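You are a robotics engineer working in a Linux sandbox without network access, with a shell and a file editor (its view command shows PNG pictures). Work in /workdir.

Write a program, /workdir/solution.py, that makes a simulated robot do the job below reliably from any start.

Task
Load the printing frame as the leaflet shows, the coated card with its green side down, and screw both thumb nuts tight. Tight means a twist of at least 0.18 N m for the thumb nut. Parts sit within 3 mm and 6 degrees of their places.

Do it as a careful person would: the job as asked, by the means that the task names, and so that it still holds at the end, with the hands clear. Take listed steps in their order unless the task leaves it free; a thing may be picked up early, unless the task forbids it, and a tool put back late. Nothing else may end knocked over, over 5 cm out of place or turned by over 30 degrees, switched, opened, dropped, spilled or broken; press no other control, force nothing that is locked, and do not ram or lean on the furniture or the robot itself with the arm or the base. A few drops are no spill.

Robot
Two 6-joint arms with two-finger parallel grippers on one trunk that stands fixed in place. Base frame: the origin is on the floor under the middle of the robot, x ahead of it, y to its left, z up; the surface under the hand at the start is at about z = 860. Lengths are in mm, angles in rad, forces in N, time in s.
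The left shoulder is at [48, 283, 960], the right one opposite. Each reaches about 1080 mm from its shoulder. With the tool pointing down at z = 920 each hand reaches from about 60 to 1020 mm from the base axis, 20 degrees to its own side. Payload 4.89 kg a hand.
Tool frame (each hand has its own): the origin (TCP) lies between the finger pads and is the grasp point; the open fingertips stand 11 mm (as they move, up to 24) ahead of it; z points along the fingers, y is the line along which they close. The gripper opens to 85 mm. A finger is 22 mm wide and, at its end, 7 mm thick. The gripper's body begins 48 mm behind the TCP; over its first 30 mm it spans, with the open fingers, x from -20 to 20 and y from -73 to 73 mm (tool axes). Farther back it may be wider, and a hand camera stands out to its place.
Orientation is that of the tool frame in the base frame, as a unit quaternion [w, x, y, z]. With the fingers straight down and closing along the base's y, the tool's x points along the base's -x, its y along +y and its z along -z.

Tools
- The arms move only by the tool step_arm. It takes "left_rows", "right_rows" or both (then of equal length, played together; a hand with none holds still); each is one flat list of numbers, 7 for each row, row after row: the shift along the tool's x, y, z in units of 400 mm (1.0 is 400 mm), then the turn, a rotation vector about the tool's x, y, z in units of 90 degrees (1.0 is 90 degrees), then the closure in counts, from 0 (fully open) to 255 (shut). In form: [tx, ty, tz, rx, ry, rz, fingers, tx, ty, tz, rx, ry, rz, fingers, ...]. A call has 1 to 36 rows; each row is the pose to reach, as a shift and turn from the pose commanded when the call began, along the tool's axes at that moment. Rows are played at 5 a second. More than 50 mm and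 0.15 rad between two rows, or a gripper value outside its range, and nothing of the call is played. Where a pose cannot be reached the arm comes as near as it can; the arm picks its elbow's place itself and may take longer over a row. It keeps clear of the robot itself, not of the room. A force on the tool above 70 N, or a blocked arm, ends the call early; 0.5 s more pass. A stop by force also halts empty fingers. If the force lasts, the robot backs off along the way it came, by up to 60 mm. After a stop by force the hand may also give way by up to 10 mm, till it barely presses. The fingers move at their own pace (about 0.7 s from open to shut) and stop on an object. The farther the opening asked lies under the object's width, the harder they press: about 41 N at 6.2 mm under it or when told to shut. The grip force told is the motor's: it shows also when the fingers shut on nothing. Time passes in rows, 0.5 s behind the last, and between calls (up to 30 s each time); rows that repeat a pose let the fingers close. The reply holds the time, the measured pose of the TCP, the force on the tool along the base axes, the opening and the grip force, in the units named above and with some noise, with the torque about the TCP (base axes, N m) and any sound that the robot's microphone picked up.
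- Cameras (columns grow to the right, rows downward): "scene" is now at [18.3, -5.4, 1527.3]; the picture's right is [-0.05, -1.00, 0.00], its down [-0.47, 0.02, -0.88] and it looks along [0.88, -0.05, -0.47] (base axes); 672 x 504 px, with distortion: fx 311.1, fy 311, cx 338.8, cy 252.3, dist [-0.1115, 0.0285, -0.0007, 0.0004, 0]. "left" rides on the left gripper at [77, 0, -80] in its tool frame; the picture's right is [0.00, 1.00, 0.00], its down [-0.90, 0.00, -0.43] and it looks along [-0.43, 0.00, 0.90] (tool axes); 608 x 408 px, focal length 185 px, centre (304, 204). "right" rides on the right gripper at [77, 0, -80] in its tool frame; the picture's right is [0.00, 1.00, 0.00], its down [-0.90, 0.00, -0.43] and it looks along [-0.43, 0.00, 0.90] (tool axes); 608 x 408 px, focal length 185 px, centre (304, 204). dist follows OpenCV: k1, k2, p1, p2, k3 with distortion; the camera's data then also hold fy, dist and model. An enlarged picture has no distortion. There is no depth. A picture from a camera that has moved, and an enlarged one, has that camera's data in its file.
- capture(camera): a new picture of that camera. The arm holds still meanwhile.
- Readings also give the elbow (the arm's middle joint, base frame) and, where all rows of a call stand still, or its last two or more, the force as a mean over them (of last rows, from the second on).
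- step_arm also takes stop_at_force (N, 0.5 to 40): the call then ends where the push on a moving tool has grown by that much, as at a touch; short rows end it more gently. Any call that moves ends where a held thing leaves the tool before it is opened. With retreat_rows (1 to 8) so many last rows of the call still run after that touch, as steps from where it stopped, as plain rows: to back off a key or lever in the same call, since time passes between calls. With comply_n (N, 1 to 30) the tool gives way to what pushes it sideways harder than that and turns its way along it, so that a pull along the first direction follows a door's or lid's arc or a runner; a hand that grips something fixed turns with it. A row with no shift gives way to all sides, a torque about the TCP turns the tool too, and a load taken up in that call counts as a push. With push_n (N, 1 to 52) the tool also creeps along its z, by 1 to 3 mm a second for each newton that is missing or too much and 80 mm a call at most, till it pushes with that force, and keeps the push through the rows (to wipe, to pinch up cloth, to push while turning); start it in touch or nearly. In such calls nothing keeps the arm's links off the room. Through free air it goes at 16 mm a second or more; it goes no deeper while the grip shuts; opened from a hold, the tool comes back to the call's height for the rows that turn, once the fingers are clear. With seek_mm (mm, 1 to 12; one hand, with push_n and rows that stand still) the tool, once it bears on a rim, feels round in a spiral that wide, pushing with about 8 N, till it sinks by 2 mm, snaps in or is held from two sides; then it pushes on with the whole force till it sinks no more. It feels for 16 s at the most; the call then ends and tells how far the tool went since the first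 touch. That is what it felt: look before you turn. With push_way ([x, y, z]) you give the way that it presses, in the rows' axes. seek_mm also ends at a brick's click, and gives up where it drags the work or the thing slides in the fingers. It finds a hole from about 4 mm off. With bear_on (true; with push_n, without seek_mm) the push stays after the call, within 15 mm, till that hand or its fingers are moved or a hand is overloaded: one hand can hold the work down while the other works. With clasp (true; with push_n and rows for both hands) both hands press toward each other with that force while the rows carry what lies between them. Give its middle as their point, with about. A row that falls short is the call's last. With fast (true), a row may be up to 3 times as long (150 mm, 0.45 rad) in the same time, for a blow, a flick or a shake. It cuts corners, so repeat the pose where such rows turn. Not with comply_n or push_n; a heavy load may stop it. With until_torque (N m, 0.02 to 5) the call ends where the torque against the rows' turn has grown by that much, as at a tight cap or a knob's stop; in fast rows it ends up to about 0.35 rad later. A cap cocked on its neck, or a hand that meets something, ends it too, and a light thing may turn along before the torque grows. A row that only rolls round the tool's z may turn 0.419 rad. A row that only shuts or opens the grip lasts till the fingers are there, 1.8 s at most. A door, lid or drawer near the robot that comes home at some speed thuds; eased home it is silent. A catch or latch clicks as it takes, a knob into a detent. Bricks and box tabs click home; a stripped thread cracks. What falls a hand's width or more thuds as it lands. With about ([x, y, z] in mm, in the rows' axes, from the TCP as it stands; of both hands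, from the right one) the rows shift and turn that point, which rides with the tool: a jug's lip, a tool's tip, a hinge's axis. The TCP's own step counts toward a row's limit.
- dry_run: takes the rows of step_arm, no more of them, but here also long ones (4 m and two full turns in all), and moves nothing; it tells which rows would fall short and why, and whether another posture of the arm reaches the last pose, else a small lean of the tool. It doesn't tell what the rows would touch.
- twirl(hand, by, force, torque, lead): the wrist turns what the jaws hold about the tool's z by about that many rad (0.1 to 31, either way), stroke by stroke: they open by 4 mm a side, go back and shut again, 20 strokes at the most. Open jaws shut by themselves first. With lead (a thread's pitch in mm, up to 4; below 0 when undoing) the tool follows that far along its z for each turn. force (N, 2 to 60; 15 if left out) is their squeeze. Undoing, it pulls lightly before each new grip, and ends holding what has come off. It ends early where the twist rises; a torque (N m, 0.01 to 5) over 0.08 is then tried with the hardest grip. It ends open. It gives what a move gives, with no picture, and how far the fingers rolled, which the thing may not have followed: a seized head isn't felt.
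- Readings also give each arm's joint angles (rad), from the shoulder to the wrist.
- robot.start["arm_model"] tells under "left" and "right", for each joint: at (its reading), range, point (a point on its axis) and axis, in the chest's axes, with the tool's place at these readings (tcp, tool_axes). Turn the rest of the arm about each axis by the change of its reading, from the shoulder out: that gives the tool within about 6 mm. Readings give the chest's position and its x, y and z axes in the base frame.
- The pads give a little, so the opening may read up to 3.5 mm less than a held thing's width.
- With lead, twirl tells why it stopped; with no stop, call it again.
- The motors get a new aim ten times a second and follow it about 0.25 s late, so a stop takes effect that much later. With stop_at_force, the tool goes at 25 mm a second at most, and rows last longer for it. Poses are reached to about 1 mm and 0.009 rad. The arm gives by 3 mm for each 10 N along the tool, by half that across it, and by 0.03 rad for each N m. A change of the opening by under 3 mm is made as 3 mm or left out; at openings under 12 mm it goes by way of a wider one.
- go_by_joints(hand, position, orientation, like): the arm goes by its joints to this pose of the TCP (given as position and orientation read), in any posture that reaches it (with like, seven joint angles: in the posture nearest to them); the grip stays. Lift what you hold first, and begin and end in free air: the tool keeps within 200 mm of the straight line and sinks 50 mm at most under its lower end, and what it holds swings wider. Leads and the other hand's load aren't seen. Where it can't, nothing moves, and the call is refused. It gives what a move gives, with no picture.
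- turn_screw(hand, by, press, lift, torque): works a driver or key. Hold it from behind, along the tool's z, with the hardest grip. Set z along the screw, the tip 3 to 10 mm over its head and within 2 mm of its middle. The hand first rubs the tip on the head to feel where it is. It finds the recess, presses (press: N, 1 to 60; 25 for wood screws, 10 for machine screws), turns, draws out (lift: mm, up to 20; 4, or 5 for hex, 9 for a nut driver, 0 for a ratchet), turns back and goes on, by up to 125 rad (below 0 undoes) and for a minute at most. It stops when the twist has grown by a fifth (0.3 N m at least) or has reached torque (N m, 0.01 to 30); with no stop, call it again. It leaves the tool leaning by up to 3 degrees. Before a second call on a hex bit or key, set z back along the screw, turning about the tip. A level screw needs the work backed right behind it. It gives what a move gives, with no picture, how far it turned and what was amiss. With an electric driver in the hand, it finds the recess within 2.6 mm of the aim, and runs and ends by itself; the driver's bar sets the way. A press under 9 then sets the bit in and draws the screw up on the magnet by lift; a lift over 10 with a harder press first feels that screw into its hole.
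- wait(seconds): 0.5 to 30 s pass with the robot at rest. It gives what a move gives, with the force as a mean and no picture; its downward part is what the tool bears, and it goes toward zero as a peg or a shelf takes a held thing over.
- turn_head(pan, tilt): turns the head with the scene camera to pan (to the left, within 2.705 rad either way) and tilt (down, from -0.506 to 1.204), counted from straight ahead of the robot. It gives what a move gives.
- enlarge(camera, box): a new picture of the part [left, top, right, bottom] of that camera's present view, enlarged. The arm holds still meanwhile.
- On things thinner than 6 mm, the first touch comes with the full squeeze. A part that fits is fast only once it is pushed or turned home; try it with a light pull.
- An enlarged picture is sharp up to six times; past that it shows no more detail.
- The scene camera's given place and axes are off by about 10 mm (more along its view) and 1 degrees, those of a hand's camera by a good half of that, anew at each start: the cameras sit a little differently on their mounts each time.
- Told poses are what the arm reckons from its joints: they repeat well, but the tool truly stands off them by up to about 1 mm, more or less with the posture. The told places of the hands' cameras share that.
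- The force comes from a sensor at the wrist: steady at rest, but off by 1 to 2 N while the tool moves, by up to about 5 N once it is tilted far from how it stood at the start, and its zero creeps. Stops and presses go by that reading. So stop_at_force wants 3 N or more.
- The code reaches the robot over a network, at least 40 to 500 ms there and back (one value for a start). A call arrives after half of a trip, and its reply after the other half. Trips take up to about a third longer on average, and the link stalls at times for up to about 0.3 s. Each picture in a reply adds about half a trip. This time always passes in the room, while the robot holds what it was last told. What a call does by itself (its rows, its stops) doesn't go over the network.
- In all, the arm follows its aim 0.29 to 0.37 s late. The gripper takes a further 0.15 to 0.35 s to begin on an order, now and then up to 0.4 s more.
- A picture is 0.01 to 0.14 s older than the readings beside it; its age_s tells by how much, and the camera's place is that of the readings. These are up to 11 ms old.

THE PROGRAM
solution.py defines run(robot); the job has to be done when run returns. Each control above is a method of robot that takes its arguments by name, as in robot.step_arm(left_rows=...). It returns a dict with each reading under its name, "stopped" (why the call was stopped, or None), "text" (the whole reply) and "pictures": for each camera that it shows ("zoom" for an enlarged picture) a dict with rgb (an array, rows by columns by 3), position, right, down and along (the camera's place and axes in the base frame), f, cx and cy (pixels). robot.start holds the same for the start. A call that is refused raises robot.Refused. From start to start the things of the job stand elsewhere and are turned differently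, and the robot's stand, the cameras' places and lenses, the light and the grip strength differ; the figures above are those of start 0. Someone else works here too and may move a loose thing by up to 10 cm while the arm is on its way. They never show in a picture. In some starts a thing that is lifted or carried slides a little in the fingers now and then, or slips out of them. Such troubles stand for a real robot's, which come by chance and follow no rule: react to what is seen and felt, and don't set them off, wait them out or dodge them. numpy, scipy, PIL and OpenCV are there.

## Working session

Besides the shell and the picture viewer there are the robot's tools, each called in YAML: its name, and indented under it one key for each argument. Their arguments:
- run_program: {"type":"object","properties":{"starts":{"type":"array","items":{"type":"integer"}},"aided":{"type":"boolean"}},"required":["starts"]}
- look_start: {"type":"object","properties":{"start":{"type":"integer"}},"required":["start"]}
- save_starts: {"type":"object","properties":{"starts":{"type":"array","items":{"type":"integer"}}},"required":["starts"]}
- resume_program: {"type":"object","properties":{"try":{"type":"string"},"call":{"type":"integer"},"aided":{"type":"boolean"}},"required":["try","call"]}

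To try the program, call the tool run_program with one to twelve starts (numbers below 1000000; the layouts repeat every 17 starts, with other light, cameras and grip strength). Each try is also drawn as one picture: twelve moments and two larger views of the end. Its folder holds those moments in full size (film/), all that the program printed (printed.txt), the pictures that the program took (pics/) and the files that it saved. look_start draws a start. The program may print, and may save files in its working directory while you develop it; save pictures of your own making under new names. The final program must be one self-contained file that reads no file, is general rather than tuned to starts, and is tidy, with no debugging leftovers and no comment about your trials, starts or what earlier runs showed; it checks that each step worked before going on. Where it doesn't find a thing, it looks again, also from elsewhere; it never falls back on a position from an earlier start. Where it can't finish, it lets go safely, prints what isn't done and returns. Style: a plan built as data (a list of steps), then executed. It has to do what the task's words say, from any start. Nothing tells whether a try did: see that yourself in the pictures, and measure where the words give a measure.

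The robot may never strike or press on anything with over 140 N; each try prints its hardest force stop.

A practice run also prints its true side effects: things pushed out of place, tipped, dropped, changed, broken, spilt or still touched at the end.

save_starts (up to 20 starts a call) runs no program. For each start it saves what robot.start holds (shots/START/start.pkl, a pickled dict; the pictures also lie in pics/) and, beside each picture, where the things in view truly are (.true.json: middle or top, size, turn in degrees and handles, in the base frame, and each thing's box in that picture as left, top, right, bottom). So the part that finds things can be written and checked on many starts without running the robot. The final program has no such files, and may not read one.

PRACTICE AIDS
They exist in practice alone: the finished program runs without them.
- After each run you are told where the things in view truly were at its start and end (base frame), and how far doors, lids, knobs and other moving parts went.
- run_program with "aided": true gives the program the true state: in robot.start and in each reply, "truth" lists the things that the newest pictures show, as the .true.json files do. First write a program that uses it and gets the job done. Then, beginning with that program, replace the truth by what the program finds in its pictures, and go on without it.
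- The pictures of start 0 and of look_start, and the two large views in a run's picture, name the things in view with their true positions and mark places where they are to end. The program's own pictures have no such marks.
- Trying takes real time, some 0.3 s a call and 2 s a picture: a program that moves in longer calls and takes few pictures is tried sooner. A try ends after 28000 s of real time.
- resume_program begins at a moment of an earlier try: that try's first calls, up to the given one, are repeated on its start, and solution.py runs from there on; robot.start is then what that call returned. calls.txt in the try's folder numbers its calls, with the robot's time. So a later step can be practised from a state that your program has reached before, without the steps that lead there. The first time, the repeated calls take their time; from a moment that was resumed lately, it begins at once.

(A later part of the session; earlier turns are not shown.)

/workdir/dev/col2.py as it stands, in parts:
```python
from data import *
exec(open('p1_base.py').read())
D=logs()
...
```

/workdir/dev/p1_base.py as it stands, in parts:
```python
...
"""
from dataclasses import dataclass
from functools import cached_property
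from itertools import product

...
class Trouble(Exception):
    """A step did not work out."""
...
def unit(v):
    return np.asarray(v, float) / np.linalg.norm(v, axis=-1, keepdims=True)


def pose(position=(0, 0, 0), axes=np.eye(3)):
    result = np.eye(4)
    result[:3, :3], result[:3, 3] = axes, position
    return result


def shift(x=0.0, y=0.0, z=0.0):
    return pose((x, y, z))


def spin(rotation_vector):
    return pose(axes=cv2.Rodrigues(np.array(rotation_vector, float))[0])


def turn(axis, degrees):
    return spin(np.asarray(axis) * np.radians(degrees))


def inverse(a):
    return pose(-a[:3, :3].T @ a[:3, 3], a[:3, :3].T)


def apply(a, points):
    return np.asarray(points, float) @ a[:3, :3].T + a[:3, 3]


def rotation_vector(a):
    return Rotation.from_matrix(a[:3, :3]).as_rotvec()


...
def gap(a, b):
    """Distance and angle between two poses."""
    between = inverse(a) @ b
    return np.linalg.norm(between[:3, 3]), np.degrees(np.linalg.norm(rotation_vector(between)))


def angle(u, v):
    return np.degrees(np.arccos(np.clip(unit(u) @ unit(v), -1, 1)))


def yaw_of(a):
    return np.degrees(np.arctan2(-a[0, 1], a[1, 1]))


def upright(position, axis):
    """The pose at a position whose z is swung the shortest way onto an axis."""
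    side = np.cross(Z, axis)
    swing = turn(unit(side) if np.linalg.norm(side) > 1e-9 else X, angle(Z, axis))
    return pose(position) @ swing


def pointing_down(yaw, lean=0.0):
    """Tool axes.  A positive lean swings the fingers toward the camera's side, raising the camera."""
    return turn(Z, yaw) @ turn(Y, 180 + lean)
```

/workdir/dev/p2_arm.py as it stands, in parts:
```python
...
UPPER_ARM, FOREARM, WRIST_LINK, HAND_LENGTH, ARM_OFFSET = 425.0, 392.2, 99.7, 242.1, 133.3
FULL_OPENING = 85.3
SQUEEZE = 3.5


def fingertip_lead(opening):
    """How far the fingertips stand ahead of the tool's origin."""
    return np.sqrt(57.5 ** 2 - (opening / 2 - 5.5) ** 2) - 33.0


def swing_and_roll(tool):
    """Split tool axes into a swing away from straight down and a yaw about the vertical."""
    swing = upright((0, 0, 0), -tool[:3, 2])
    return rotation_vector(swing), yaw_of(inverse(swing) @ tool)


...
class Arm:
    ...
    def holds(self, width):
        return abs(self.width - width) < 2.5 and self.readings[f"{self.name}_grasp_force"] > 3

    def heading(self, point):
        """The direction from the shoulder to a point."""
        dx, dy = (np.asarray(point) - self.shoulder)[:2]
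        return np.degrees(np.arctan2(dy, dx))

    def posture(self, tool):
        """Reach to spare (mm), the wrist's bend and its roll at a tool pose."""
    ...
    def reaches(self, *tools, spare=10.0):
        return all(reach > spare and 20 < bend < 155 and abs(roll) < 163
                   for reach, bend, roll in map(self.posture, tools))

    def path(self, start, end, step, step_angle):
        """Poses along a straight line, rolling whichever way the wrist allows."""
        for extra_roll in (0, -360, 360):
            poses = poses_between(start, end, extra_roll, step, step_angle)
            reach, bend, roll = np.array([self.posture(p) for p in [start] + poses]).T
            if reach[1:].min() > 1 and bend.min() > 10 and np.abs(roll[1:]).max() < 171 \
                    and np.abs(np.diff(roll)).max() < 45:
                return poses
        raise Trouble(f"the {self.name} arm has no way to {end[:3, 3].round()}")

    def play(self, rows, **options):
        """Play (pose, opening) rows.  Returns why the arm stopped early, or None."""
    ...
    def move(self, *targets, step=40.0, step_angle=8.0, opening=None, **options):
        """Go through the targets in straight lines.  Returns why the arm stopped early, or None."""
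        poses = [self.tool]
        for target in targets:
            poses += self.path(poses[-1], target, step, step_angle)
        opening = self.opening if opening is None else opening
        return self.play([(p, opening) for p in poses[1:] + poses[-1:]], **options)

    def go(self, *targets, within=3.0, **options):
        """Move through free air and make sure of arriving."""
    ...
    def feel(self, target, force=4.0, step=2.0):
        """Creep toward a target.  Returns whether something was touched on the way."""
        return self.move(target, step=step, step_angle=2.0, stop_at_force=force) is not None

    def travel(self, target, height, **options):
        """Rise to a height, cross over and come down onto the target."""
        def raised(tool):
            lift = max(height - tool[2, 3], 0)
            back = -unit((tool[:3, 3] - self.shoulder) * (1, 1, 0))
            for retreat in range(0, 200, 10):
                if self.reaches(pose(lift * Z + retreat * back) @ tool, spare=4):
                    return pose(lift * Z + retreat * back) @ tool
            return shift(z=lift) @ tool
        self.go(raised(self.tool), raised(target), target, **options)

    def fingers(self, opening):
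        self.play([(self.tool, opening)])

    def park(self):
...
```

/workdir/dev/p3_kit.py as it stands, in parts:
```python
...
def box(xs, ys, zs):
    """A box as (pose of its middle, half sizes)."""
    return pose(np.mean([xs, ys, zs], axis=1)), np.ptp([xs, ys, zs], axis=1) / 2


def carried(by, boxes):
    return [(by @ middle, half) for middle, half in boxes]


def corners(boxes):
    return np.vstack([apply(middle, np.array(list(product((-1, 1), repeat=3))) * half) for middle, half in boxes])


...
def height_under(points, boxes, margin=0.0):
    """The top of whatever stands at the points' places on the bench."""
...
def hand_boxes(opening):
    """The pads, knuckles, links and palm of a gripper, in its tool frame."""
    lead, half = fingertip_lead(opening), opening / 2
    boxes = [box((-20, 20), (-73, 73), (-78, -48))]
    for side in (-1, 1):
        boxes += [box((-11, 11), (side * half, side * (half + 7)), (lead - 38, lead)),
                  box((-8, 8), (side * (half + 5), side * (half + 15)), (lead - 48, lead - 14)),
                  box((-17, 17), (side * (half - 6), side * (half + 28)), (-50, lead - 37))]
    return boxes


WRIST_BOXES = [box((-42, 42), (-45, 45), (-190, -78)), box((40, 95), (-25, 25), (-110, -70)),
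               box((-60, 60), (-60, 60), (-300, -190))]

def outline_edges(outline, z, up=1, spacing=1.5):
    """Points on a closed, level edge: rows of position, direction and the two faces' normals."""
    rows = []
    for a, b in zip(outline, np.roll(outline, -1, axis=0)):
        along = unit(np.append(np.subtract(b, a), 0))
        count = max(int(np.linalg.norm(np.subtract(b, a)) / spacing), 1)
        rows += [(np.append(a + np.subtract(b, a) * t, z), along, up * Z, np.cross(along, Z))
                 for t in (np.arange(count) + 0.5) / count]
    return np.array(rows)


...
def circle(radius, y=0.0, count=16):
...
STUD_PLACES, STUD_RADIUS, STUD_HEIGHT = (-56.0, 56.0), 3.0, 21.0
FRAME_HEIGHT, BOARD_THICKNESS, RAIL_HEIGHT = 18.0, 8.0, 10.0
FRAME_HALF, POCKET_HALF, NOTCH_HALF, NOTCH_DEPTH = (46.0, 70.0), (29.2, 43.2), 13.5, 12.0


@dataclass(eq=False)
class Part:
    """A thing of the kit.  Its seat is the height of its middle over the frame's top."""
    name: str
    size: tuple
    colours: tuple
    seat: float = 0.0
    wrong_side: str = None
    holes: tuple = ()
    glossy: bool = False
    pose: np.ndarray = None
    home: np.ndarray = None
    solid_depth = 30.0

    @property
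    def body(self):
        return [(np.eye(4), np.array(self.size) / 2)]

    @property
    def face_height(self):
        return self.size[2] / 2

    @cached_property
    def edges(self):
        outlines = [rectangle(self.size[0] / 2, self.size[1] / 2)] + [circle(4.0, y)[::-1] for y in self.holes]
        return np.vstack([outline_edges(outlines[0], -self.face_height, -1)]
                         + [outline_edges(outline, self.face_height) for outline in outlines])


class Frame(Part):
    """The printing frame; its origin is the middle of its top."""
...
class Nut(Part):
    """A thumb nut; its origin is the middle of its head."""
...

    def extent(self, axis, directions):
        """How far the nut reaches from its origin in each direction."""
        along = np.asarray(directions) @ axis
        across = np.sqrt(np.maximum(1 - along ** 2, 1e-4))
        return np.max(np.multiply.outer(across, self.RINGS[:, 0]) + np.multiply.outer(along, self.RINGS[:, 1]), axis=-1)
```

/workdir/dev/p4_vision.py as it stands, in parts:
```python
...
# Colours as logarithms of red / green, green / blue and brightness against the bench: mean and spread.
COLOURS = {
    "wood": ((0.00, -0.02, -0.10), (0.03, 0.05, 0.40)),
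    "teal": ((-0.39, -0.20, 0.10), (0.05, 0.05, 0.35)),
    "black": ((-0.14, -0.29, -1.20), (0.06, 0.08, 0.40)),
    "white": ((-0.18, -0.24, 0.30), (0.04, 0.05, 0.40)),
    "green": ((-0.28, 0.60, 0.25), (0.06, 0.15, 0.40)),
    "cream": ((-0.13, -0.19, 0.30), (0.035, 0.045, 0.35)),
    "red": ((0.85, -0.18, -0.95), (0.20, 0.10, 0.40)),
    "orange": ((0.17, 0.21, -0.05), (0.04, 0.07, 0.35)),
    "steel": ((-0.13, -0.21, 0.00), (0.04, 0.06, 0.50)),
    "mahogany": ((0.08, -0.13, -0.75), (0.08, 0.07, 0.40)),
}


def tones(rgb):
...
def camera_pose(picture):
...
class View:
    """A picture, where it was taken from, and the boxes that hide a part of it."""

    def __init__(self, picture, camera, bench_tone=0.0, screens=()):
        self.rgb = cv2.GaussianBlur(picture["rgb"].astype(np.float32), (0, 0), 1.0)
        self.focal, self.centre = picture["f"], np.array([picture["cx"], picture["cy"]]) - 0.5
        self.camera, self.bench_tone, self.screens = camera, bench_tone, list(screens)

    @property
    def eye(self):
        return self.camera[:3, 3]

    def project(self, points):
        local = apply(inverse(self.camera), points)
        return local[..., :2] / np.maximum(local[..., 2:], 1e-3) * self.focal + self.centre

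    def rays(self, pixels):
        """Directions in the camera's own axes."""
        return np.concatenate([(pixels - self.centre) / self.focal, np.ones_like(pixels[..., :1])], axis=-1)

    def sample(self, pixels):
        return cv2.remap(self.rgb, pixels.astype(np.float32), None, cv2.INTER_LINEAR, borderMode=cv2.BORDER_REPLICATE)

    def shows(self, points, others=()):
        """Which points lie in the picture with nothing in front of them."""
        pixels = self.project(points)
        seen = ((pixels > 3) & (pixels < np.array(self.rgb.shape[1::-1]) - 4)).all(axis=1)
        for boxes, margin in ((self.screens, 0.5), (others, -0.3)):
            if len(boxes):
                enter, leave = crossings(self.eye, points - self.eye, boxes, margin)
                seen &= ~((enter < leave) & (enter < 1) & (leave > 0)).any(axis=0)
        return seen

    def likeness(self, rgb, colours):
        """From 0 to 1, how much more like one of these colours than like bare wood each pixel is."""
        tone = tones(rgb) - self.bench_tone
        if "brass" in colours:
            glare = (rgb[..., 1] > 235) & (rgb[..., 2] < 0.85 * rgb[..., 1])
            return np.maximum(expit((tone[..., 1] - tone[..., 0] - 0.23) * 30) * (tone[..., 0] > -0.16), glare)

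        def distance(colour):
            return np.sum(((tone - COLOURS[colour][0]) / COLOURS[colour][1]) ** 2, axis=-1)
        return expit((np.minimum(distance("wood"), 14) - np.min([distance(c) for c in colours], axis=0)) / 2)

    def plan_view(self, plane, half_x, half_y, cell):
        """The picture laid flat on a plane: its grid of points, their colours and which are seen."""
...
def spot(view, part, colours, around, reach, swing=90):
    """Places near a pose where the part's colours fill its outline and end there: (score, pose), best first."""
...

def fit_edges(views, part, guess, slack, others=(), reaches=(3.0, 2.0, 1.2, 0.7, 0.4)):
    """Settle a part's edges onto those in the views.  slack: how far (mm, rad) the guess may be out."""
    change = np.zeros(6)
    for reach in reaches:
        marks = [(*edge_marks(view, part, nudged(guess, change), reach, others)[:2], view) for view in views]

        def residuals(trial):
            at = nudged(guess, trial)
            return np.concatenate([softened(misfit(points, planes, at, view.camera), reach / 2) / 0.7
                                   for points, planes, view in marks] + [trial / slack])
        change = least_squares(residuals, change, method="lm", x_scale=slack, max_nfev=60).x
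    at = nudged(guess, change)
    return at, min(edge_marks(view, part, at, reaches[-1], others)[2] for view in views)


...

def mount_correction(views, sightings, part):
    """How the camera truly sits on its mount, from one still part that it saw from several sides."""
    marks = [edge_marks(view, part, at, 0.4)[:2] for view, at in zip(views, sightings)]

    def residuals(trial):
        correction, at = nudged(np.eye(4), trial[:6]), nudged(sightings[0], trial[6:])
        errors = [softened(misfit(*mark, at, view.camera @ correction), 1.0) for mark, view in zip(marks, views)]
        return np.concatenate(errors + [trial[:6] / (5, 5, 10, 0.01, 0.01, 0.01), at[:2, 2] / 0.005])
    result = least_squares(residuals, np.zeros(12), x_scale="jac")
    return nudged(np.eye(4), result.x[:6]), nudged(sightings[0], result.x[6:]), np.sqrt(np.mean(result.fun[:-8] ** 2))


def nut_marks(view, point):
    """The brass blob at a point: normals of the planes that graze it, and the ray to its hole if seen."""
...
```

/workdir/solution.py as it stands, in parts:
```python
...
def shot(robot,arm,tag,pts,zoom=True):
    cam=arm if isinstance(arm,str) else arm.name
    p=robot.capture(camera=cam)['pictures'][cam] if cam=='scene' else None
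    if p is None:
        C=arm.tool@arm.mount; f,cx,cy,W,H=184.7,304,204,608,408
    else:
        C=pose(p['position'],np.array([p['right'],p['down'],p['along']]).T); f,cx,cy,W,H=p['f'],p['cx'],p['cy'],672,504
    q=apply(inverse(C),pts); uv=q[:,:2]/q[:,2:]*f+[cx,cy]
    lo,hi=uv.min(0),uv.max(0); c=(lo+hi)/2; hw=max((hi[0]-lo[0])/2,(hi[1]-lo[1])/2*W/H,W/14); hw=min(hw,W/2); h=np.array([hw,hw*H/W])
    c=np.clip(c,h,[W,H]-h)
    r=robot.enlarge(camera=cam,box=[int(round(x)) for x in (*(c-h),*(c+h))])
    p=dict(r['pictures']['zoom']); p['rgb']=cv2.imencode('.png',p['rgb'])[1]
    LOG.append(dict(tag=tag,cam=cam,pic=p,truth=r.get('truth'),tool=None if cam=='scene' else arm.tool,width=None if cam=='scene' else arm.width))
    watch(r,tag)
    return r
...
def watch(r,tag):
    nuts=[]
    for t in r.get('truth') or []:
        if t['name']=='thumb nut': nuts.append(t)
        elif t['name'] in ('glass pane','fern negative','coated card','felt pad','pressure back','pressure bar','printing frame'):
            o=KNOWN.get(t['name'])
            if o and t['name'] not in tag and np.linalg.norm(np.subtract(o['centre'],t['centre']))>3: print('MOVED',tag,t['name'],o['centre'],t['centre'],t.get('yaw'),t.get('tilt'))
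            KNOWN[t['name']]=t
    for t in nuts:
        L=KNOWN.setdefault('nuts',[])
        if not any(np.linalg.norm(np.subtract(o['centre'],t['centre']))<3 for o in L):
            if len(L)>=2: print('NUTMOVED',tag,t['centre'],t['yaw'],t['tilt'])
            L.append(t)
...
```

```bash
cd /workdir/dev && python - <<'EOF'
import re
s=open('p1_base.py').read()
s=s.replace("from dataclasses import dataclass\nfrom functools import cached_property\n","from collections import namedtuple\nfrom dataclasses import dataclass\nfrom functools import cache, cached_property\n")
s=s.replace('''def upright(position, axis):''','''def levelled(a):
    return pose(a[:3, 3]) @ turn(Z, yaw_of(a))


def upright(position, axis):''')
s=s.rstrip('\n')+'''


OVER, HALF_TURN = turn(Y, 180), turn(Z, 180)
'''
open('p1_base.py','w').write(s)

s=open('p2_arm.py').read()
s=s[:s.index("    def travel(self")]+'''    def fingers(self, opening):
        self.play([(self.tool, opening)])
'''
s=s.replace('''    def path(self, start''','''    def within_reach(self, tool):
        """The tool pose, drawn back toward the shoulder as far as the arm needs."""
        back = -unit((tool[:3, 3] - self.shoulder) * (1, 1, 0))
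        poses = (pose(retreat * back) @ tool for retreat in range(0, 500, 5))
        return next((p for p in poses if self.reaches(p, spare=5)), tool)

    def path(self, start''')
s=s.replace('''FULL_OPENING = 85.3
SQUEEZE = 3.5
''','''FULL_OPENING, PAD_HALF = 85.3, 11.0
SQUEEZE, GRIP_ROOM = 3.5, 10.0
''')
s=s.replace('''def swing_and_roll(tool):''','''def closing_advance(width):
    """How far the fingertips move ahead while they close on a thing."""
    return fingertip_lead(width) - fingertip_lead(width + GRIP_ROOM)


def swing_and_roll(tool):''')
open('p2_arm.py','w').write(s)

s=open('p4_vision.py').read()
a=s.index('COLOURS = {'); b=s.index('}\n',a)+2
s=s[:a]+'''COLOURS = {
    "wood": ((0.005, 0.025, 0.10), (0.03, 0.05, 0.40)),
    "teal": ((-0.37, -0.16, 0.23), (0.05, 0.05, 0.35)),
    "black": ((-0.14, -0.26, -1.10), (0.06, 0.08, 0.40)),
    "white": ((-0.17, -0.21, 0.40), (0.04, 0.05, 0.40)),
    "green": ((-0.27, 0.64, 0.37), (0.06, 0.15, 0.40)),
    "cream": ((-0.14, -0.17, 0.50), (0.035, 0.045, 0.35)),
    "red": ((0.86, -0.16, -0.80), (0.20, 0.10, 0.40)),
    "orange": ((0.16, 0.21, 0.10), (0.04, 0.07, 0.35)),
    "steel": ((-0.13, -0.19, 0.12), (0.04, 0.06, 0.50)),
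    "mahogany": ((0.09, -0.10, -0.55), (0.08, 0.07, 0.40)),
}
'''+s[b:]
s=s.replace('''def mount_correction(''','''def locate(view, part, guess, reach, others=()):
    """The pose of a flat part within a reach of a guess, by its colour and then by its edges."""
    if apply(inverse(guess), view.eye)[2] < 0:
        guess = guess @ OVER
    found = [(score, at, side) for colours, side in part.faces
             for score, at in spot(view, part, colours, guess, (reach, reach), 10 + reach / 2)]
    if not found:
        raise Trouble(f"the {part.name} is not where it was")
    _, start, side = max(found, key=lambda item: item[0])
    fits = [fit_edges([view], part, start, (3, 3, 3, 0.05, 0.05, 0.05), others)]
    for tilt in ((0, 0, 0), (0.2, 0, 0), (-0.2, 0, 0), (0, 0.25, 0), (0, -0.25, 0)):
        if max(support for _, support in fits) < 0.8:
            fits.append(fit_edges([view], part, start @ spin(tilt), (10, 10, 20, 0.2, 0.2, 0.1), others, WIDE_REACHES))
    at, support = max(fits, key=lambda fit: fit[1])
    if support < 0.55:
        raise Trouble(f"the outline of the {part.name} is unclear")
    return at @ side


def mount_correction(''')
s=s.replace('''def fit_edges(views, part, guess, slack, others=(), reaches=(3.0, 2.0, 1.2, 0.7, 0.4)):''','''WIDE_REACHES = (6.0, 4.0, 3.0, 2.0, 1.2, 0.7, 0.4)


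def fit_edges(views, part, guess, slack, others=(), reaches=WIDE_REACHES[2:]):''')
open('p4_vision.py','w').write(s)

s=open('p3_kit.py').read()
s=s.replace('''def outline_edges(outline''','''@cache
def hand_points(width):
    """Points on the edges of a hand that holds this width, and of the same hand just before it closes."""
    opened = carried(shift(z=closing_advance(width)), hand_boxes(width + GRIP_ROOM))
    edges = np.array([np.roll(point, k) for point in product(np.linspace(-1, 1, 21), (-1, 1), (-1, 1))
                      for k in range(3)])
    return np.vstack([apply(middle, edges * half) for middle, half in hand_boxes(width) + opened + WRIST_BOXES])


def outline_edges(outline''')
s=s.replace("box((-11, 11), (side * half,","box((-PAD_HALF, PAD_HALF), (side * half,")
s=s.replace('''FRAME_HALF, POCKET_HALF, NOTCH_HALF, NOTCH_DEPTH = (46.0, 70.0), (29.2, 43.2), 13.5, 12.0
''','''FRAME_HALF, POCKET_HALF, NOTCH_HALF, NOTCH_DEPTH = (46.0, 70.0), (29.2, 43.2), 13.5, 12.0
BOARD = box((-165, 75), (-320, 300), (-FRAME_HEIGHT - BOARD_THICKNESS, -FRAME_HEIGHT))
BENCH = box((-600, 400), (-900, 900), (-60, -FRAME_HEIGHT - BOARD_THICKNESS))

# tool: the tool's pose on the part; spare: how much higher the fingers may stay and still hold it.
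Grip = namedtuple("Grip", "cost tool spare")
''')
s=s.replace('''    holes: tuple = ()
    glossy: bool = False
''','''    holes: tuple = ()
    glossy: bool = False
    rail: tuple = ((-17.5, 17.5), (19, 25))
''')
s=s.replace('''    @cached_property
    def edges(self):
        outlines =''','''    @property
    def faces(self):
        return [(self.colours, np.eye(4))] + ([((self.wrong_side,), OVER)] if self.wrong_side else [])

    @property
    def rails(self):
        """The two rails that the part lies on at first, about a point on the board."""
        return [box(self.rail[0], np.multiply(self.rail[1], end), (0, RAIL_HEIGHT)) for end in (-1, 1)]

    @property
    def entry(self):
        """How far over its seat the part meets the pocket or the studs that guide it."""
        return (STUD_HEIGHT if self.holes else 0) - self.seat + self.face_height

    @cached_property
    def grips(self):
        """Grips across the part's width, from either face."""
        grips = []
        offsets = {sign * offset for sign in (-1, 1) for offset in (0, 1, 2, 3, 4, 6, 12, 20, 30)}
        for (_, side), yaw, lean, offset in product(self.faces, (-90, 90), range(-24, 31, 6), offsets):
            bite = BITE + 0.1 * abs(lean)
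            tips = shift(0, offset, self.face_height - bite + PAD_HALF * np.sin(np.radians(abs(lean))))
            tool = side @ tips @ pointing_down(yaw, lean) @ shift(z=-fingertip_lead(self.size[0]))
            grips.append(Grip(0.1 * max(lean, -2 * lean) + 0.1 * abs(offset), tool, bite - 1.3 - 0.04 * abs(lean)))
        return sorted(grips, key=lambda grip: grip.cost)

    @cached_property
    def edges(self):
        outlines =''')
s=s.replace("# tool: the tool's","BITE = 4.5\n\n# tool: the tool's")
s=s.replace('''    def extent(self''','''    @property
    def entry(self):
        return STUD_HEIGHT - self.seat - self.HUB_END

    @cached_property
    def grips(self):
        """Grips across the head, from all round."""
        grips = []
        for yaw, lean, offset in product(range(0, 360, 15), range(-180, 180, 10), (0, -4, 4)):
            tool = pointing_down(yaw, lean) @ shift(offset, 0, 5.5 - fingertip_lead(self.size[0]))
            grips.append(Grip(0.05 * abs(lean - 20) + 0.3 * abs(offset), tool, 3.0))
        return sorted(grips, key=lambda grip: grip.cost)

    def extent(self''')
open('p3_kit.py','w').write(s)
EOF
cat > p5_plan.py <<'EOF'


# ---------------------------------------------------------------- planning

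# drop: from how high the part may be let go; entry: how far over the pose it meets what guides it.
Goal = namedtuple("Goal", "cost kind pose drop entry")


def kit():
    plate = (56, 84, 3)
    return [Part("glass pane", plate, ("teal",), -12.5),
            Part("negative", (56, 84, 2), ("black", "white"), -10.0, glossy=True),
            Part("coated card", plate, ("cream",), -7.5, wrong_side="green"),
            Part("felt pad", plate, ("red",), -4.5),
            Part("pressure back", (56, 84, 6), ("orange",), 0.0),
            Part("pressure bar", (20, 134, 4), ("steel",), 5.0, holes=STUD_PLACES, rail=((-14.5, 14.5), (26, 34))),
            Nut("first nut", (26, 26, 15), ("brass",), 23.25),
            Nut("second nut", (26, 26, 15), ("brass",), 23.25)]


class Bench:
    """What is known to stand where, and how a part can get from there to its seat."""

    def __init__(self):
        self.frame = Frame("frame", (92, 140, 18), ("mahogany",))
        self.parts = kit()
        self.nuts = [part for part in self.parts if isinstance(part, Nut)]

    def part(self, name):
        return next(part for part in self.parts if part.name == name)

    @property
    def studs(self):
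        return [self.frame.pose @ shift(y=y) for y in STUD_PLACES]

    def move_frame(self, at):
        """Take a new measure of the frame; what lies on its board goes along."""
        for part in self.parts:
            if part.pose is not None and self.frame.pose is not None:
                part.pose = at @ inverse(self.frame.pose) @ part.pose
        self.frame.pose = at

    def note_rails(self, part):
        on_board = inverse(self.frame.pose) @ part.pose @ shift(z=0)
        if abs(on_board[2, 3] - part.face_height + FRAME_HEIGHT - RAIL_HEIGHT) < 5 and abs(on_board[2, 2]) > 0.99:
            part.home = levelled(on_board)
            part.home[2, 3] = -FRAME_HEIGHT

    def bodies(self, but):
        return [piece for part in self.parts + [self.frame] if part is not but and part.pose is not None
                for piece in carried(part.pose, part.body)]

    def obstacles(self, but):
        rails = [rail for part in self.parts if part.home is not None for rail in carried(part.home, part.rails)]
        return carried(self.frame.pose, [BENCH, BOARD] + rails) + self.bodies(but)

    def is_near_frame(self, at):
        return self.frame.pose is not None and np.linalg.norm((at - self.frame.pose)[:2, 3]) < 100

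    def stud_under(self, nut):
        """The stud that a nut sits on, or None."""
        for stud in self.studs:
            on_stud = inverse(stud) @ nut.pose
            if np.linalg.norm(on_stud[:2, 3]) < 3 and on_stud[2, 3] < nut.seat + 3 and on_stud[2, 2] > 0.96:
                return stud
        return None

    def is_seated(self, part):
        if isinstance(part, Nut):
            return self.stud_under(part) is not None
        error = inverse(self.frame.pose @ shift(z=part.seat)) @ part.pose
        highest = corners(carried(error, part.body))[:, 2].max() - part.face_height
        return (np.linalg.norm(error[:2, 3]) < 2.8 and abs((yaw_of(error) + 90) % 180 - 90) < 5
                and error[2, 2] > 0 and highest < min(0.6 * part.entry, 4.5))

    def free_place(self, obstacles, room):
        """A bare place on the board in front of the frame, or None."""
        for y in sorted(range(-250, 251, 10), key=abs):
            place = self.frame.pose @ shift(-115, y, -FRAME_HEIGHT)
            if height_under(place[:3, 3], obstacles, room)[0] < place[2, 3] + 1:
                return [place]
        return []

    def goals(self, part):
        """The part's seat, and after it the places where it can be left to be gripped anew."""
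        frame, obstacles = self.frame.pose, self.obstacles(part)
        if isinstance(part, Nut):
            taken = [nut.pose[:3, 3] for nut in self.nuts if nut is not part and nut.pose is not None]
            places = [Goal(0, "seat", stud @ shift(z=part.seat), 0, part.entry) for stud in self.studs
                      if all(np.linalg.norm((stud[:3, 3] - other)[:2]) > 10 for other in taken)]
            for place in self.free_place(obstacles, 35):
                places += [Goal(20, "rest", place @ shift(z=-part.HUB_END), 2, 0),
                           Goal(40, "rest", place @ shift(z=part.size[0] / 2) @ turn(Y, -90), 2, 0)]
            return [goal._replace(pose=goal.pose @ turn(Z, yaw)) for goal in places for yaw in range(0, 360, 15)]

        ends = (np.eye(4), HALF_TURN)
        goals = [Goal(0, "seat", frame @ shift(z=part.seat) @ end, min(part.entry - 1.2, 10), part.entry)
                 for end in ends[:len(part.faces)]]
        if part.wrong_side:
            between = shift(frame[0, 3] - 250, 0, frame[2, 3] + 65)
            goals += [Goal(5, "other hand", between @ turn(X, tilt) @ end, 0, 0) for tilt in (-90, 90) for end in ends]
        rests = [(20, frame @ other.home @ shift(z=RAIL_HEIGHT)) for other in self.parts
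                 if other.home is not None and other.rail == part.rail]
        rests += [(40, place) for place in self.free_place(obstacles, 48)]
        for (cost, rest), end, (_, side) in product(rests, ends, part.faces):
            at = rest @ shift(z=part.face_height) @ end @ side
            if height_under(apply(at, part.edges[::4, 0]), obstacles, 3.0).max() < rest[2, 3] + 1:
                goals.append(Goal(cost, "rest", at, 6, 0))
        return goals

    def fit_hand(self, hand, tool, width, obstacles):
        """How far the hand must stay over a pose, and how awkward that pose is; None if it is out of the question."""
        if tool[2, 2] > -0.3 or not hand.reaches(tool, shift(z=20) @ tool):
            return None
        points = apply(tool, hand_points(width))
        on_board = apply(inverse(self.frame.pose @ BOARD[0]), points)
        beyond = np.maximum(on_board[:, 0] - BOARD[1][0], abs(on_board[:, 1]) - BOARD[1][1])
        overhang = np.max(beyond[on_board[:, 2] < 110], initial=0)
        low = points[on_board[:, 2] < 55]
        near = [(middle, half) for middle, half in obstacles
                if np.linalg.norm((middle - tool)[:2, 3]) < np.linalg.norm(half) + 160]
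        rise = np.max(height_under(low, near, 1.0) - low[:, 2], initial=0)
        return rise, 0.05 * overhang + 3 * (1 + tool[2, 2]) + 10 * abs(tool[2, 1]) + max(abs(hand.posture(tool)[2]) - 100, 0) / 30

    def best_goal(self, hand, part, grip, goals, obstacles, limit=np.inf):
        """The cheapest goal for a hand that has the part by this grip: (cost, goal or None)."""
        best = (limit, None)
        for goal in goals:
            tool = goal.pose @ grip
            if goal.cost >= best[0] or (goal.kind == "other hand" and not offers(hand, tool, goal.pose)):
                continue
            fit = self.fit_hand(hand, tool, part.size[0], obstacles)
            if fit and fit[0] <= goal.drop and goal.cost + 0.3 * fit[0] + fit[1] < best[0]:
                best = (goal.cost + 0.3 * fit[0] + fit[1], goal)
        return best

    def best_grip(self, part, hands, is_fit=lambda tool: True):
        """The hand and the grip that bring the part nearest to its seat; the first hand is preferred."""
        goals, obstacles = self.goals(part), self.obstacles(part)
        sunk = height_under(part.pose[:3, 3], obstacles, -3.0)[0] + part.face_height - part.pose[2, 3]
        at = shift(z=np.clip(sunk, 0, 3)) @ part.pose
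        best = (np.inf, None, None)
        for grip, hand in product(part.grips, hands):
            cost = grip.cost + 2 * hands.index(hand)
            fit = cost < best[0] and is_fit(at @ grip.tool) and self.fit_hand(hand, at @ grip.tool, part.size[0], obstacles)
            if fit and fit[0] <= grip.spare:
                cost += fit[1] + 3 * fit[0] / grip.spare
                held = inverse(at) @ shift(z=fit[0]) @ at @ grip.tool
                onward, goal = self.best_goal(hand, part, held, goals, obstacles, best[0] - cost)
                if goal:
                    best = (cost + onward, hand, grip)
        if best[1] is None:
            raise Trouble(f"there is no room to grip the {part.name}")
        return best[1:]


def offers(hand, tool, at):
    """Whether a hand holds an upright card by its upper end, with the face to the other hand."""
    tips = apply(tool, (0, 0, fingertip_lead(56)))
    return tips[2] > at[2, 3] + 26 and at[1, 2] * hand.side < 0 and tool[1, 2] * hand.side < 0
EOF
cat > p6_job.py <<'EOF'


# ---------------------------------------------------------------- the job

BENCH_HEIGHT = 860.0
CARRY_HEIGHT, TRANSIT_HEIGHT = BENCH_HEIGHT + 60, BENCH_HEIGHT + 125
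SIDES = ((90, 15), (0, -25), (-90, 15), (0, 15))
ATTEMPTS = 12
PITCH, TIGHT_TORQUE, ENOUGH_TORQUE = 1.0, 0.28, 0.21


class Hand(Arm):
    """An arm with its camera and the part that it holds."""

    def __init__(self, robot, name, readings):
        super().__init__(robot, name, readings)
        self.lens = robot.start["pictures"][name]
        self.mount = inverse(self.tool) @ camera_pose(self.lens)
        self.correction, self.bench_tone = np.eye(4), 0.0
        self.load = self.hold = None

    @property
    def boxes(self):
        return carried(self.tool, hand_boxes(self.width))

    def look(self, part=None, at=None, border=12.0):
        """A picture of all that the camera sees, or enlarged about a part."""
        size = np.array(self.lens["rgb"].shape[1::-1])
        middle = half = size / 2
        if part:
            points = corners([(at @ place, extent + border) for place, extent in part.body])
            pixels = View(self.lens, self.tool @ self.mount @ self.correction).project(points).clip(0, size)
            half = size / 2 * max(*(np.ptp(pixels, axis=0) / size), 1 / 7)
            middle = np.clip((pixels.min(axis=0) + pixels.max(axis=0)) / 2, half, size - half)
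        reply = self.robot.enlarge(camera=self.name, box=[round(n) for n in (*(middle - half), *(middle + half))])
        self.readings.update(reply)
        picture = reply["pictures"]["zoom"]
        return View(picture, camera_pose(picture) @ self.correction, self.bench_tone, self.boxes)

    def travel(self, target, **options):
        """Rise, cross over and come down onto the target."""
        solids = hand_boxes(self.width) + (carried(self.hold, self.load.body) if self.load else [])
        distance = np.linalg.norm((target - self.tool)[:2, 3])
        height = CARRY_HEIGHT if self.load or distance < 200 else TRANSIT_HEIGHT

        def raised(tool):
            return self.within_reach(shift(z=max(height - corners(carried(tool, solids))[:, 2].min(), 0)) @ tool)
        self.go(raised(self.tool), raised(target), target, step=30 if self.load else 40, **options)

    def park(self):
        rest = shift(430, 390 * self.side, 1120) @ pointing_down(0)
        if gap(self.tool, rest)[0] > 20:
            self.travel(rest, opening=FULL_OPENING, within=10)

    def grasp(self, part, grip, way):
        """Come in along a way till the fingers are round the part or on what it lies on, and close them."""
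        width, target = part.size[0], part.pose @ grip.tool
        advance = closing_advance(width) * target[:3, 2]
        self.go(pose(advance - (14 + part.size[2]) * way) @ target, opening=width + GRIP_ROOM, within=0.5)
        touched = self.feel(pose(advance) @ target, step=3)
        if (target[:3, 3] + advance - self.tool[:3, 3]) @ way > grip.spare + 3:
            raise Trouble(f"the fingers met something over the {part.name}")
        self.move(pose(0.5 * touched * way - advance) @ self.tool)
        self.fingers(width - SQUEEZE)
        if not self.holds(width):
            raise Trouble(f"the fingers missed the {part.name}")
        self.load, self.hold = part, inverse(self.tool) @ part.pose
        self.hold[1, 3] = 0

    def release(self, way=Z):
        """Open a little and draw back along a way."""
        self.fingers(min(self.width + GRIP_ROOM, FULL_OPENING))
        self.load = None
        self.go(self.within_reach(pose(45 * way) @ self.tool), step=20)


class Job:
    """The steps of the job, each of which checks its own result."""

    def __init__(self, robot):
        readings = dict(robot.start)
        self.hands = [Hand(robot, name, readings) for name in ("left", "right")]
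        self.bench = Bench()

    def use(self, hand):
        """Give a hand the bench to itself."""
        self.hands.sort(key=lambda other: other is not hand)
        self.hands[1].park()
        return hand

    def hand_near(self, point):
        """The hand at work, unless the point lies well to the other's side."""
        return self.use(self.hands[0] if point[1] * self.hands[0].side > -110 else self.hands[1])

    # ------------------------------------------------------------ looking

    def view_from(self, hand, point, side, height=70):
        """Bring the camera near a point, from one of several sides."""
        yaw, lean = SIDES[side % len(SIDES)]
        if self.bench.frame.pose is not None:
            board, half = self.bench.frame.pose @ BOARD[0], BOARD[1]
            point = apply(board, np.clip(apply(inverse(board), point), (-400, 50 - half[1], 10), (*(half[:2] - 50), 25)))
        tool = pose(point + height * Z) @ pointing_down(yaw * hand.side, lean)
        hand.travel(hand.within_reach(tool), opening=FULL_OPENING)

    def calibrate(self, hand, part, at):
        """Learn how the camera sits on the hand by looking at a plate from all sides."""
        views, sightings = [], []
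        for side in range(len(SIDES)):
            self.view_from(hand, at[:3, 3], side)
            views.append(hand.look(part, at, 22))
            sightings.append(locate(views[-1], part, at, 25))
        correction, _, error = mount_correction(views, sightings, part)
        if error > 0.5:
            raise Trouble(f"the views of the {part.name} do not agree")
        hand.correction = hand.correction @ correction

    def candidates(self, view, part):
        """Places in a wide view that have the part's colour and size, best first."""
        yaw = 0 if part.pose is None else yaw_of(part.pose)
        level = shift(*view.eye[:2], BENCH_HEIGHT + (26 if part is self.bench.frame else 15)) @ turn(Z, yaw)
        swing = 0 if isinstance(part, Nut) else 90
        found = [item for colours, _ in part.faces for item in spot(view, part, colours, level, (300, 300), swing)]
        if isinstance(part, Nut):
            others = [nut.pose for nut in self.bench.nuts if nut is not part and nut.pose is not None]
            found = [(score, at) for score, at in found if all(gap(at, other)[0] > 22 for other in others)]
        return [at for _, at in sorted(found, key=lambda item: -item[0])[:3]]

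    def recognise(self, hand, view, part):
        """Enlarge the likely places of a wide view until one of them is the part."""
        for guess in self.candidates(view, part):
            try:
                self.measure(hand, part, guess, 20)
                return True
            except Trouble:
                pass
        return False

    def lookout(self, hand, x=760, y=170):
        self.use(hand).travel(shift(x, y * hand.side, BENCH_HEIGHT + 200) @ pointing_down(0, -15), opening=FULL_OPENING)
        return hand.look()

    def search(self, part):
        """Look for a part about where it was last, then over the whole bench."""
        if part.pose is not None:
            hand = self.hand_near(part.pose[:3, 3])
            for side in range(3):
                self.view_from(hand, part.pose[:3, 3], side, 130)
                if self.recognise(hand, hand.look(), part):
                    return
        for (x, y), hand in product(((760, 170), (720, -20), (520, 150), (700, 420)), list(self.hands)):
            if self.recognise(hand, self.lookout(hand, x, y), part):
                return
        raise Trouble(f"the {part.name} is nowhere to be seen")

    def measure(self, hand, part, guess, reach=8.0):
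        """Update a part's pose from one enlarged picture."""
        view = hand.look(part, guess, reach + 4)
        others = self.bench.bodies(part) + self.hands[1].boxes
        if isinstance(part, Nut):
            slack = (1.5, 1.5, 1.5, 0.05, 0.05) if reach <= 8 else (30, 30, 3, 0.3, 0.3)
            at, error = fit_nut([self.sight_nut(view, guess)], part, guess, slack)
            if error > (0.6 if reach <= 8 else 2.0):
                raise Trouble(f"the {part.name} does not lie as it did")
            part.pose = at
        elif part is self.bench.frame:
            slack = (reach, reach, reach, 0.004, 0.004, reach / 200)
            at, support = fit_edges([view], part, levelled(guess), slack, others, WIDE_REACHES[reach <= 8:])
            if support < 0.55:
                raise Trouble("the frame is not where it was")
            self.bench.move_frame(levelled(at))
        else:
            part.pose = locate(view, part, guess, reach, others)

    @staticmethod
    def sight_nut(view, guess):
        marks = nut_marks(view, guess[:3, 3])
        if marks is None:
            raise Trouble("a nut is not where it was")
        return (view.eye, *marks)

    def study_nut(self, hand, nut, first_side):
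        """Look at a loose nut from several sides until it is clear how it lies."""
        sightings = []
        axes = [axis for axis in product((-1, 0, 1), repeat=3) if np.abs(axis).sum() in (1, 3)]
        for side in range(first_side, first_side + len(SIDES)):
            self.view_from(hand, nut.pose[:3, 3], side)
            sightings.append(self.sight_nut(hand.look(nut, nut.pose, 16), nut.pose))
            if len(sightings) > 1:
                fits = sorted((fit_nut(sightings, nut, upright(nut.pose[:3, 3], axis), (30, 30, 30, 9, 9))
                               for axis in axes), key=lambda fit: fit[1])
                nut.pose, error = fits[0]
                rival = min((e for at, e in fits if angle(at[:3, 2], nut.pose[:3, 2]) > 15), default=np.inf)
                if error < 0.4 and rival > 1.25 * error:
                    return
        if error > 0.5:
            raise Trouble(f"it is unclear how the {nut.name} lies")

    def check_frame(self, hand):
        self.measure(hand, self.bench.frame, self.bench.frame.pose, 4)

    def find(self, part):
        """Measure a part from close by, and the frame if it is near; search for what has gone."""
        for side in range(len(SIDES)):
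            missing = part
            try:
                if part.pose is None:
                    self.search(part)
                hand = self.hand_near(part.pose[:3, 3])
                self.view_from(hand, part.pose[:3, 3], side)
                if self.bench.is_near_frame(part.pose):
                    missing = self.bench.frame
                    self.check_frame(hand)
                    missing = part
                if isinstance(part, Nut):
                    return self.study_nut(hand, part, side)
                return self.measure(hand, part, part.pose, 12)
            except Trouble as trouble:
                print(f"Looking again: {trouble}.")
                self.search(missing)
        raise Trouble(f"the {part.name} cannot be made out")

    def survey(self):
        """Set up each hand's camera and find the frame and the parts."""
        bench = self.bench
        for hand in list(self.hands):
            for attempt in range(3):
                view = self.lookout(hand, 760 - 50 * attempt)
                _, rgb, seen = view.plan_view(shift(700, 0, BENCH_HEIGHT), 250, 400, 5)
                hand.bench_tone = view.bench_tone = np.median(tones(rgb[seen]), axis=0)
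                plates = [(part, at) for part in map(bench.part, ("coated card", "felt pad", "pressure back"))
                          for at in self.candidates(view, part)[:1]]
                plates.sort(key=lambda plate: np.linalg.norm(plate[1][:3, 3] - view.eye))
                try:
                    if plates:
                        self.calibrate(hand, *plates[attempt % len(plates)])
                        break
                except Trouble as trouble:
                    print(f"Looking again: {trouble}.")
            else:
                raise Trouble(f"the {hand.name} camera found no plate to be set up on")
            view = self.lookout(hand)
            for part in [bench.frame] + bench.parts:
                if part.pose is None or part.pose[1, 3] * hand.side > 0 and not isinstance(part, Nut):
                    self.recognise(hand, view, part)
        for part in [bench.frame] + bench.parts:
            if part.pose is None:
                self.search(part)
            if type(part) is Part:
                bench.note_rails(part)

    # ------------------------------------------------------------ moving parts

    def pick_up(self, part):
        hand, grip = self.bench.best_grip(part, self.hands)
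        self.use(hand).travel(hand.within_reach(shift(z=45) @ part.pose @ grip.tool), opening=FULL_OPENING)
        if self.bench.is_near_frame(part.pose):
            self.check_frame(hand)
        before = part.pose
        self.measure(hand, part, part.pose)
        if gap(before, part.pose)[0] > 1.5 or gap(before, part.pose)[1] > 3:
            _, grip = self.bench.best_grip(part, [hand])
            hand.travel(hand.within_reach(shift(z=45) @ part.pose @ grip.tool))
        closing = (part.pose @ grip.tool)[:3, 1]
        hand.grasp(part, grip, unit(closing[2] * closing - Z))
        return hand

    def check_hold(self, hand):
        """Measure how the part sits in the fingers; where the picture does not tell, the last measure stands."""
        part = hand.load
        if not hand.holds(part.size[0]):
            raise Trouble(f"the {part.name} has left the fingers")
        try:
            self.measure(hand, part, hand.tool @ hand.hold)
            hand.hold = inverse(hand.tool) @ part.pose
        except Trouble as trouble:
            print(f"Going by the last measure: {trouble}.")

    def goal_for(self, hand):
        part, bench = hand.load, self.bench
        _, goal = bench.best_goal(hand, part, inverse(hand.hold), bench.goals(part), bench.obstacles(part))
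        if goal is None:
            raise Trouble(f"there is no place for the {part.name}")
        return goal

    def hand_over(self, giver, goal):
        """Hold the card upright and let the other hand take it from its other face."""
        part, taker = giver.load, self.hands[1]
        giver.travel(goal.pose @ inverse(giver.hold))
        part.pose = giver.tool @ giver.hold
        _, grip = self.bench.best_grip(part, [taker], lambda tool: tool[:3, 2] @ part.pose[:3, 2] < 0
                                       and tool[2, 3] < part.pose[2, 3] + 16)
        taker.travel(part.pose @ shift(z=55) @ grip.tool, opening=FULL_OPENING)
        self.hands.reverse()
        self.measure(taker, part, part.pose, 12)
        taker.grasp(part, grip, -part.pose[:3, 2])
        giver.release(-giver.tool[:3, 2])
        return self.use(taker)

    def deliver(self, hand):
        """Bring the part in the hand to its seat, or as far toward it as this grip allows."""
        part, goal = hand.load, self.goal_for(hand)
        if goal.kind == "other hand":
            return self.deliver(self.hand_over(hand, goal))
        hand.travel(shift(z=max(goal.entry + 10, CARRY_HEIGHT + 8 - goal.pose[2, 3])) @ goal.pose @ inverse(hand.hold))
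        for _ in range(2):
            self.check_hold(hand)
            if goal.kind == "seat":
                self.check_frame(hand)
            aim, goal = goal, self.goal_for(hand)
            if goal.kind == "other hand":
                return self.deliver(hand)
            above = shift(z=goal.entry + 7) @ goal.pose @ inverse(hand.hold)
            distance, degrees = gap(aim.pose, goal.pose)
            (hand.go if distance < 8 and degrees < 10 else hand.travel)(above, within=0.3)
        self.lower(hand, goal)
        part.pose = goal.pose
        hand.release()

    def lower(self, hand, goal):
        """Feel the part down; where it stops on the rim of its place, try a little to each side."""
        target = goal.pose @ inverse(hand.hold)
        above = shift(z=goal.entry + 3) @ target
        for aside in [(0, 0), *circle(0.8, count=6), *circle(1.6, count=8)]:
            hand.go(shift(*aside) @ above, within=0.3)
            hand.feel(shift(*aside, -1.5) @ target)
            if not hand.holds(hand.load.size[0]):
                raise Trouble(f"the {hand.load.name} has left the fingers")
            if goal.kind != "seat" or hand.tool[2, 3] - target[2, 3] < max(goal.entry - 3, 1.5):
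                hand.move(shift(z=0.7) @ hand.tool)
                return
            hand.move(shift(z=4) @ hand.tool)
        raise Trouble(f"the {hand.load.name} does not go into its place")

    def let_go(self):
        """Set down whatever is held and draw the hands back."""
        for hand in self.hands:
            if hand.load:
                hand.load.pose = hand.tool @ hand.hold
                if hand.holds(hand.load.size[0]):
                    hand.feel(shift(z=BENCH_HEIGHT - hand.tool[2, 3]) @ hand.tool, step=4)
            if hand.tool[2, 3] < TRANSIT_HEIGHT + 30:
                hand.release(Z if hand.tool[2, 2] < -0.6 else -hand.tool[:3, 2])
            hand.load = None

    def put_in_place(self, name):
        part = self.bench.part(name)
        for _ in range(ATTEMPTS):
            self.find(part)
            if self.bench.is_seated(part):
                return
            try:
                self.deliver(self.pick_up(part))
            except Trouble as trouble:
                print(f"Trying again: {trouble}.")
                self.let_go()
        raise Trouble(f"the {name} could not be put in its place")

    # ------------------------------------------------------------ screwing

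    def stroke(self, hand, stud, lean, sweep, step):
        """Tool poses that turn a nut clockwise about its stud, leaning toward the shoulder."""
        tips = pose(stud[:3, 3]) @ shift(z=12 + 0.5 * PAD_HALF * np.sin(np.radians(lean)))
        return [shift(z=yaw / 360 * PITCH) @ tips @ pointing_down(hand.heading(stud[:3, 3]) + yaw, -lean)
                @ shift(z=-fingertip_lead(26)) for yaw in np.linspace(sweep / 2, -sweep / 2, int(sweep / step) + 1)]

    def screwing_hand(self):
        """The hand that turns both nuts with the least lean, that lean, and the sweep of its strokes."""
        for (lean, sweep), hand in product(((0, 180), (4, 120), (8, 120), (12, 120), (16, 120), (20, 105), (25, 105)),
                                           self.hands):
            if all(hand.reaches(*self.stroke(hand, stud, lean, sweep, 15), spare=8) for stud in self.bench.studs):
                return self.use(hand), lean, sweep
        raise Trouble("the studs are out of reach")

    def hover_at(self, hand, nut, lean):
        """Look at a nut from over its stud.  Returns the stud and the gap under the nut's hub."""
        stud = min(self.bench.studs, key=lambda at: gap(at, nut.pose)[0])
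        hand.travel(hand.within_reach(shift(z=30) @ self.stroke(hand, stud, lean, 0, 1)[0]), opening=FULL_OPENING)
        self.check_frame(hand)
        stud = min(self.bench.studs, key=lambda at: gap(at, nut.pose)[0])
        guess = stud @ shift(z=nut.pose[2, 3] - stud[2, 3])
        nut.pose, error = fit_nut([self.sight_nut(hand.look(nut, guess), guess)], nut, guess, (0.1, 0.1, 5, 0.01, 0.01))
        if error > 0.8 or self.bench.stud_under(nut) is None:
            raise Trouble(f"the {nut.name} is not on its stud")
        bar = self.bench.part("pressure bar")
        return stud, nut.pose[2, 3] - stud[2, 3] + nut.HUB_END - bar.seat - bar.face_height

    def twist(self, hand, nut, stroke, torque, opening):
        """Grip the nut and make one stroke.  Returns whether it resisted with that torque."""
        width = nut.size[0]
        if np.linalg.norm((hand.tool - stroke[0])[:3, 3]) > 25:
            hand.travel(shift(z=22) @ stroke[0], opening=width + GRIP_ROOM, within=0.5)
            if hand.feel(stroke[0], force=5, step=4):
                raise Trouble(f"the fingers met something at the {nut.name}")
        hand.fingers(opening)
        if not hand.holds(width):
            raise Trouble(f"the fingers missed the {nut.name}")
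        stopped = hand.play([(tool, opening) for tool in stroke[1:]], until_torque=torque)
        hand.fingers(width + GRIP_ROOM)
        return stopped is not None

    def run_down(self):
        """Turn both nuts down until they are just clear of the bar."""
        hand, lean, sweep = self.screwing_hand()
        for nut in self.bench.nuts:
            for _ in range(5):
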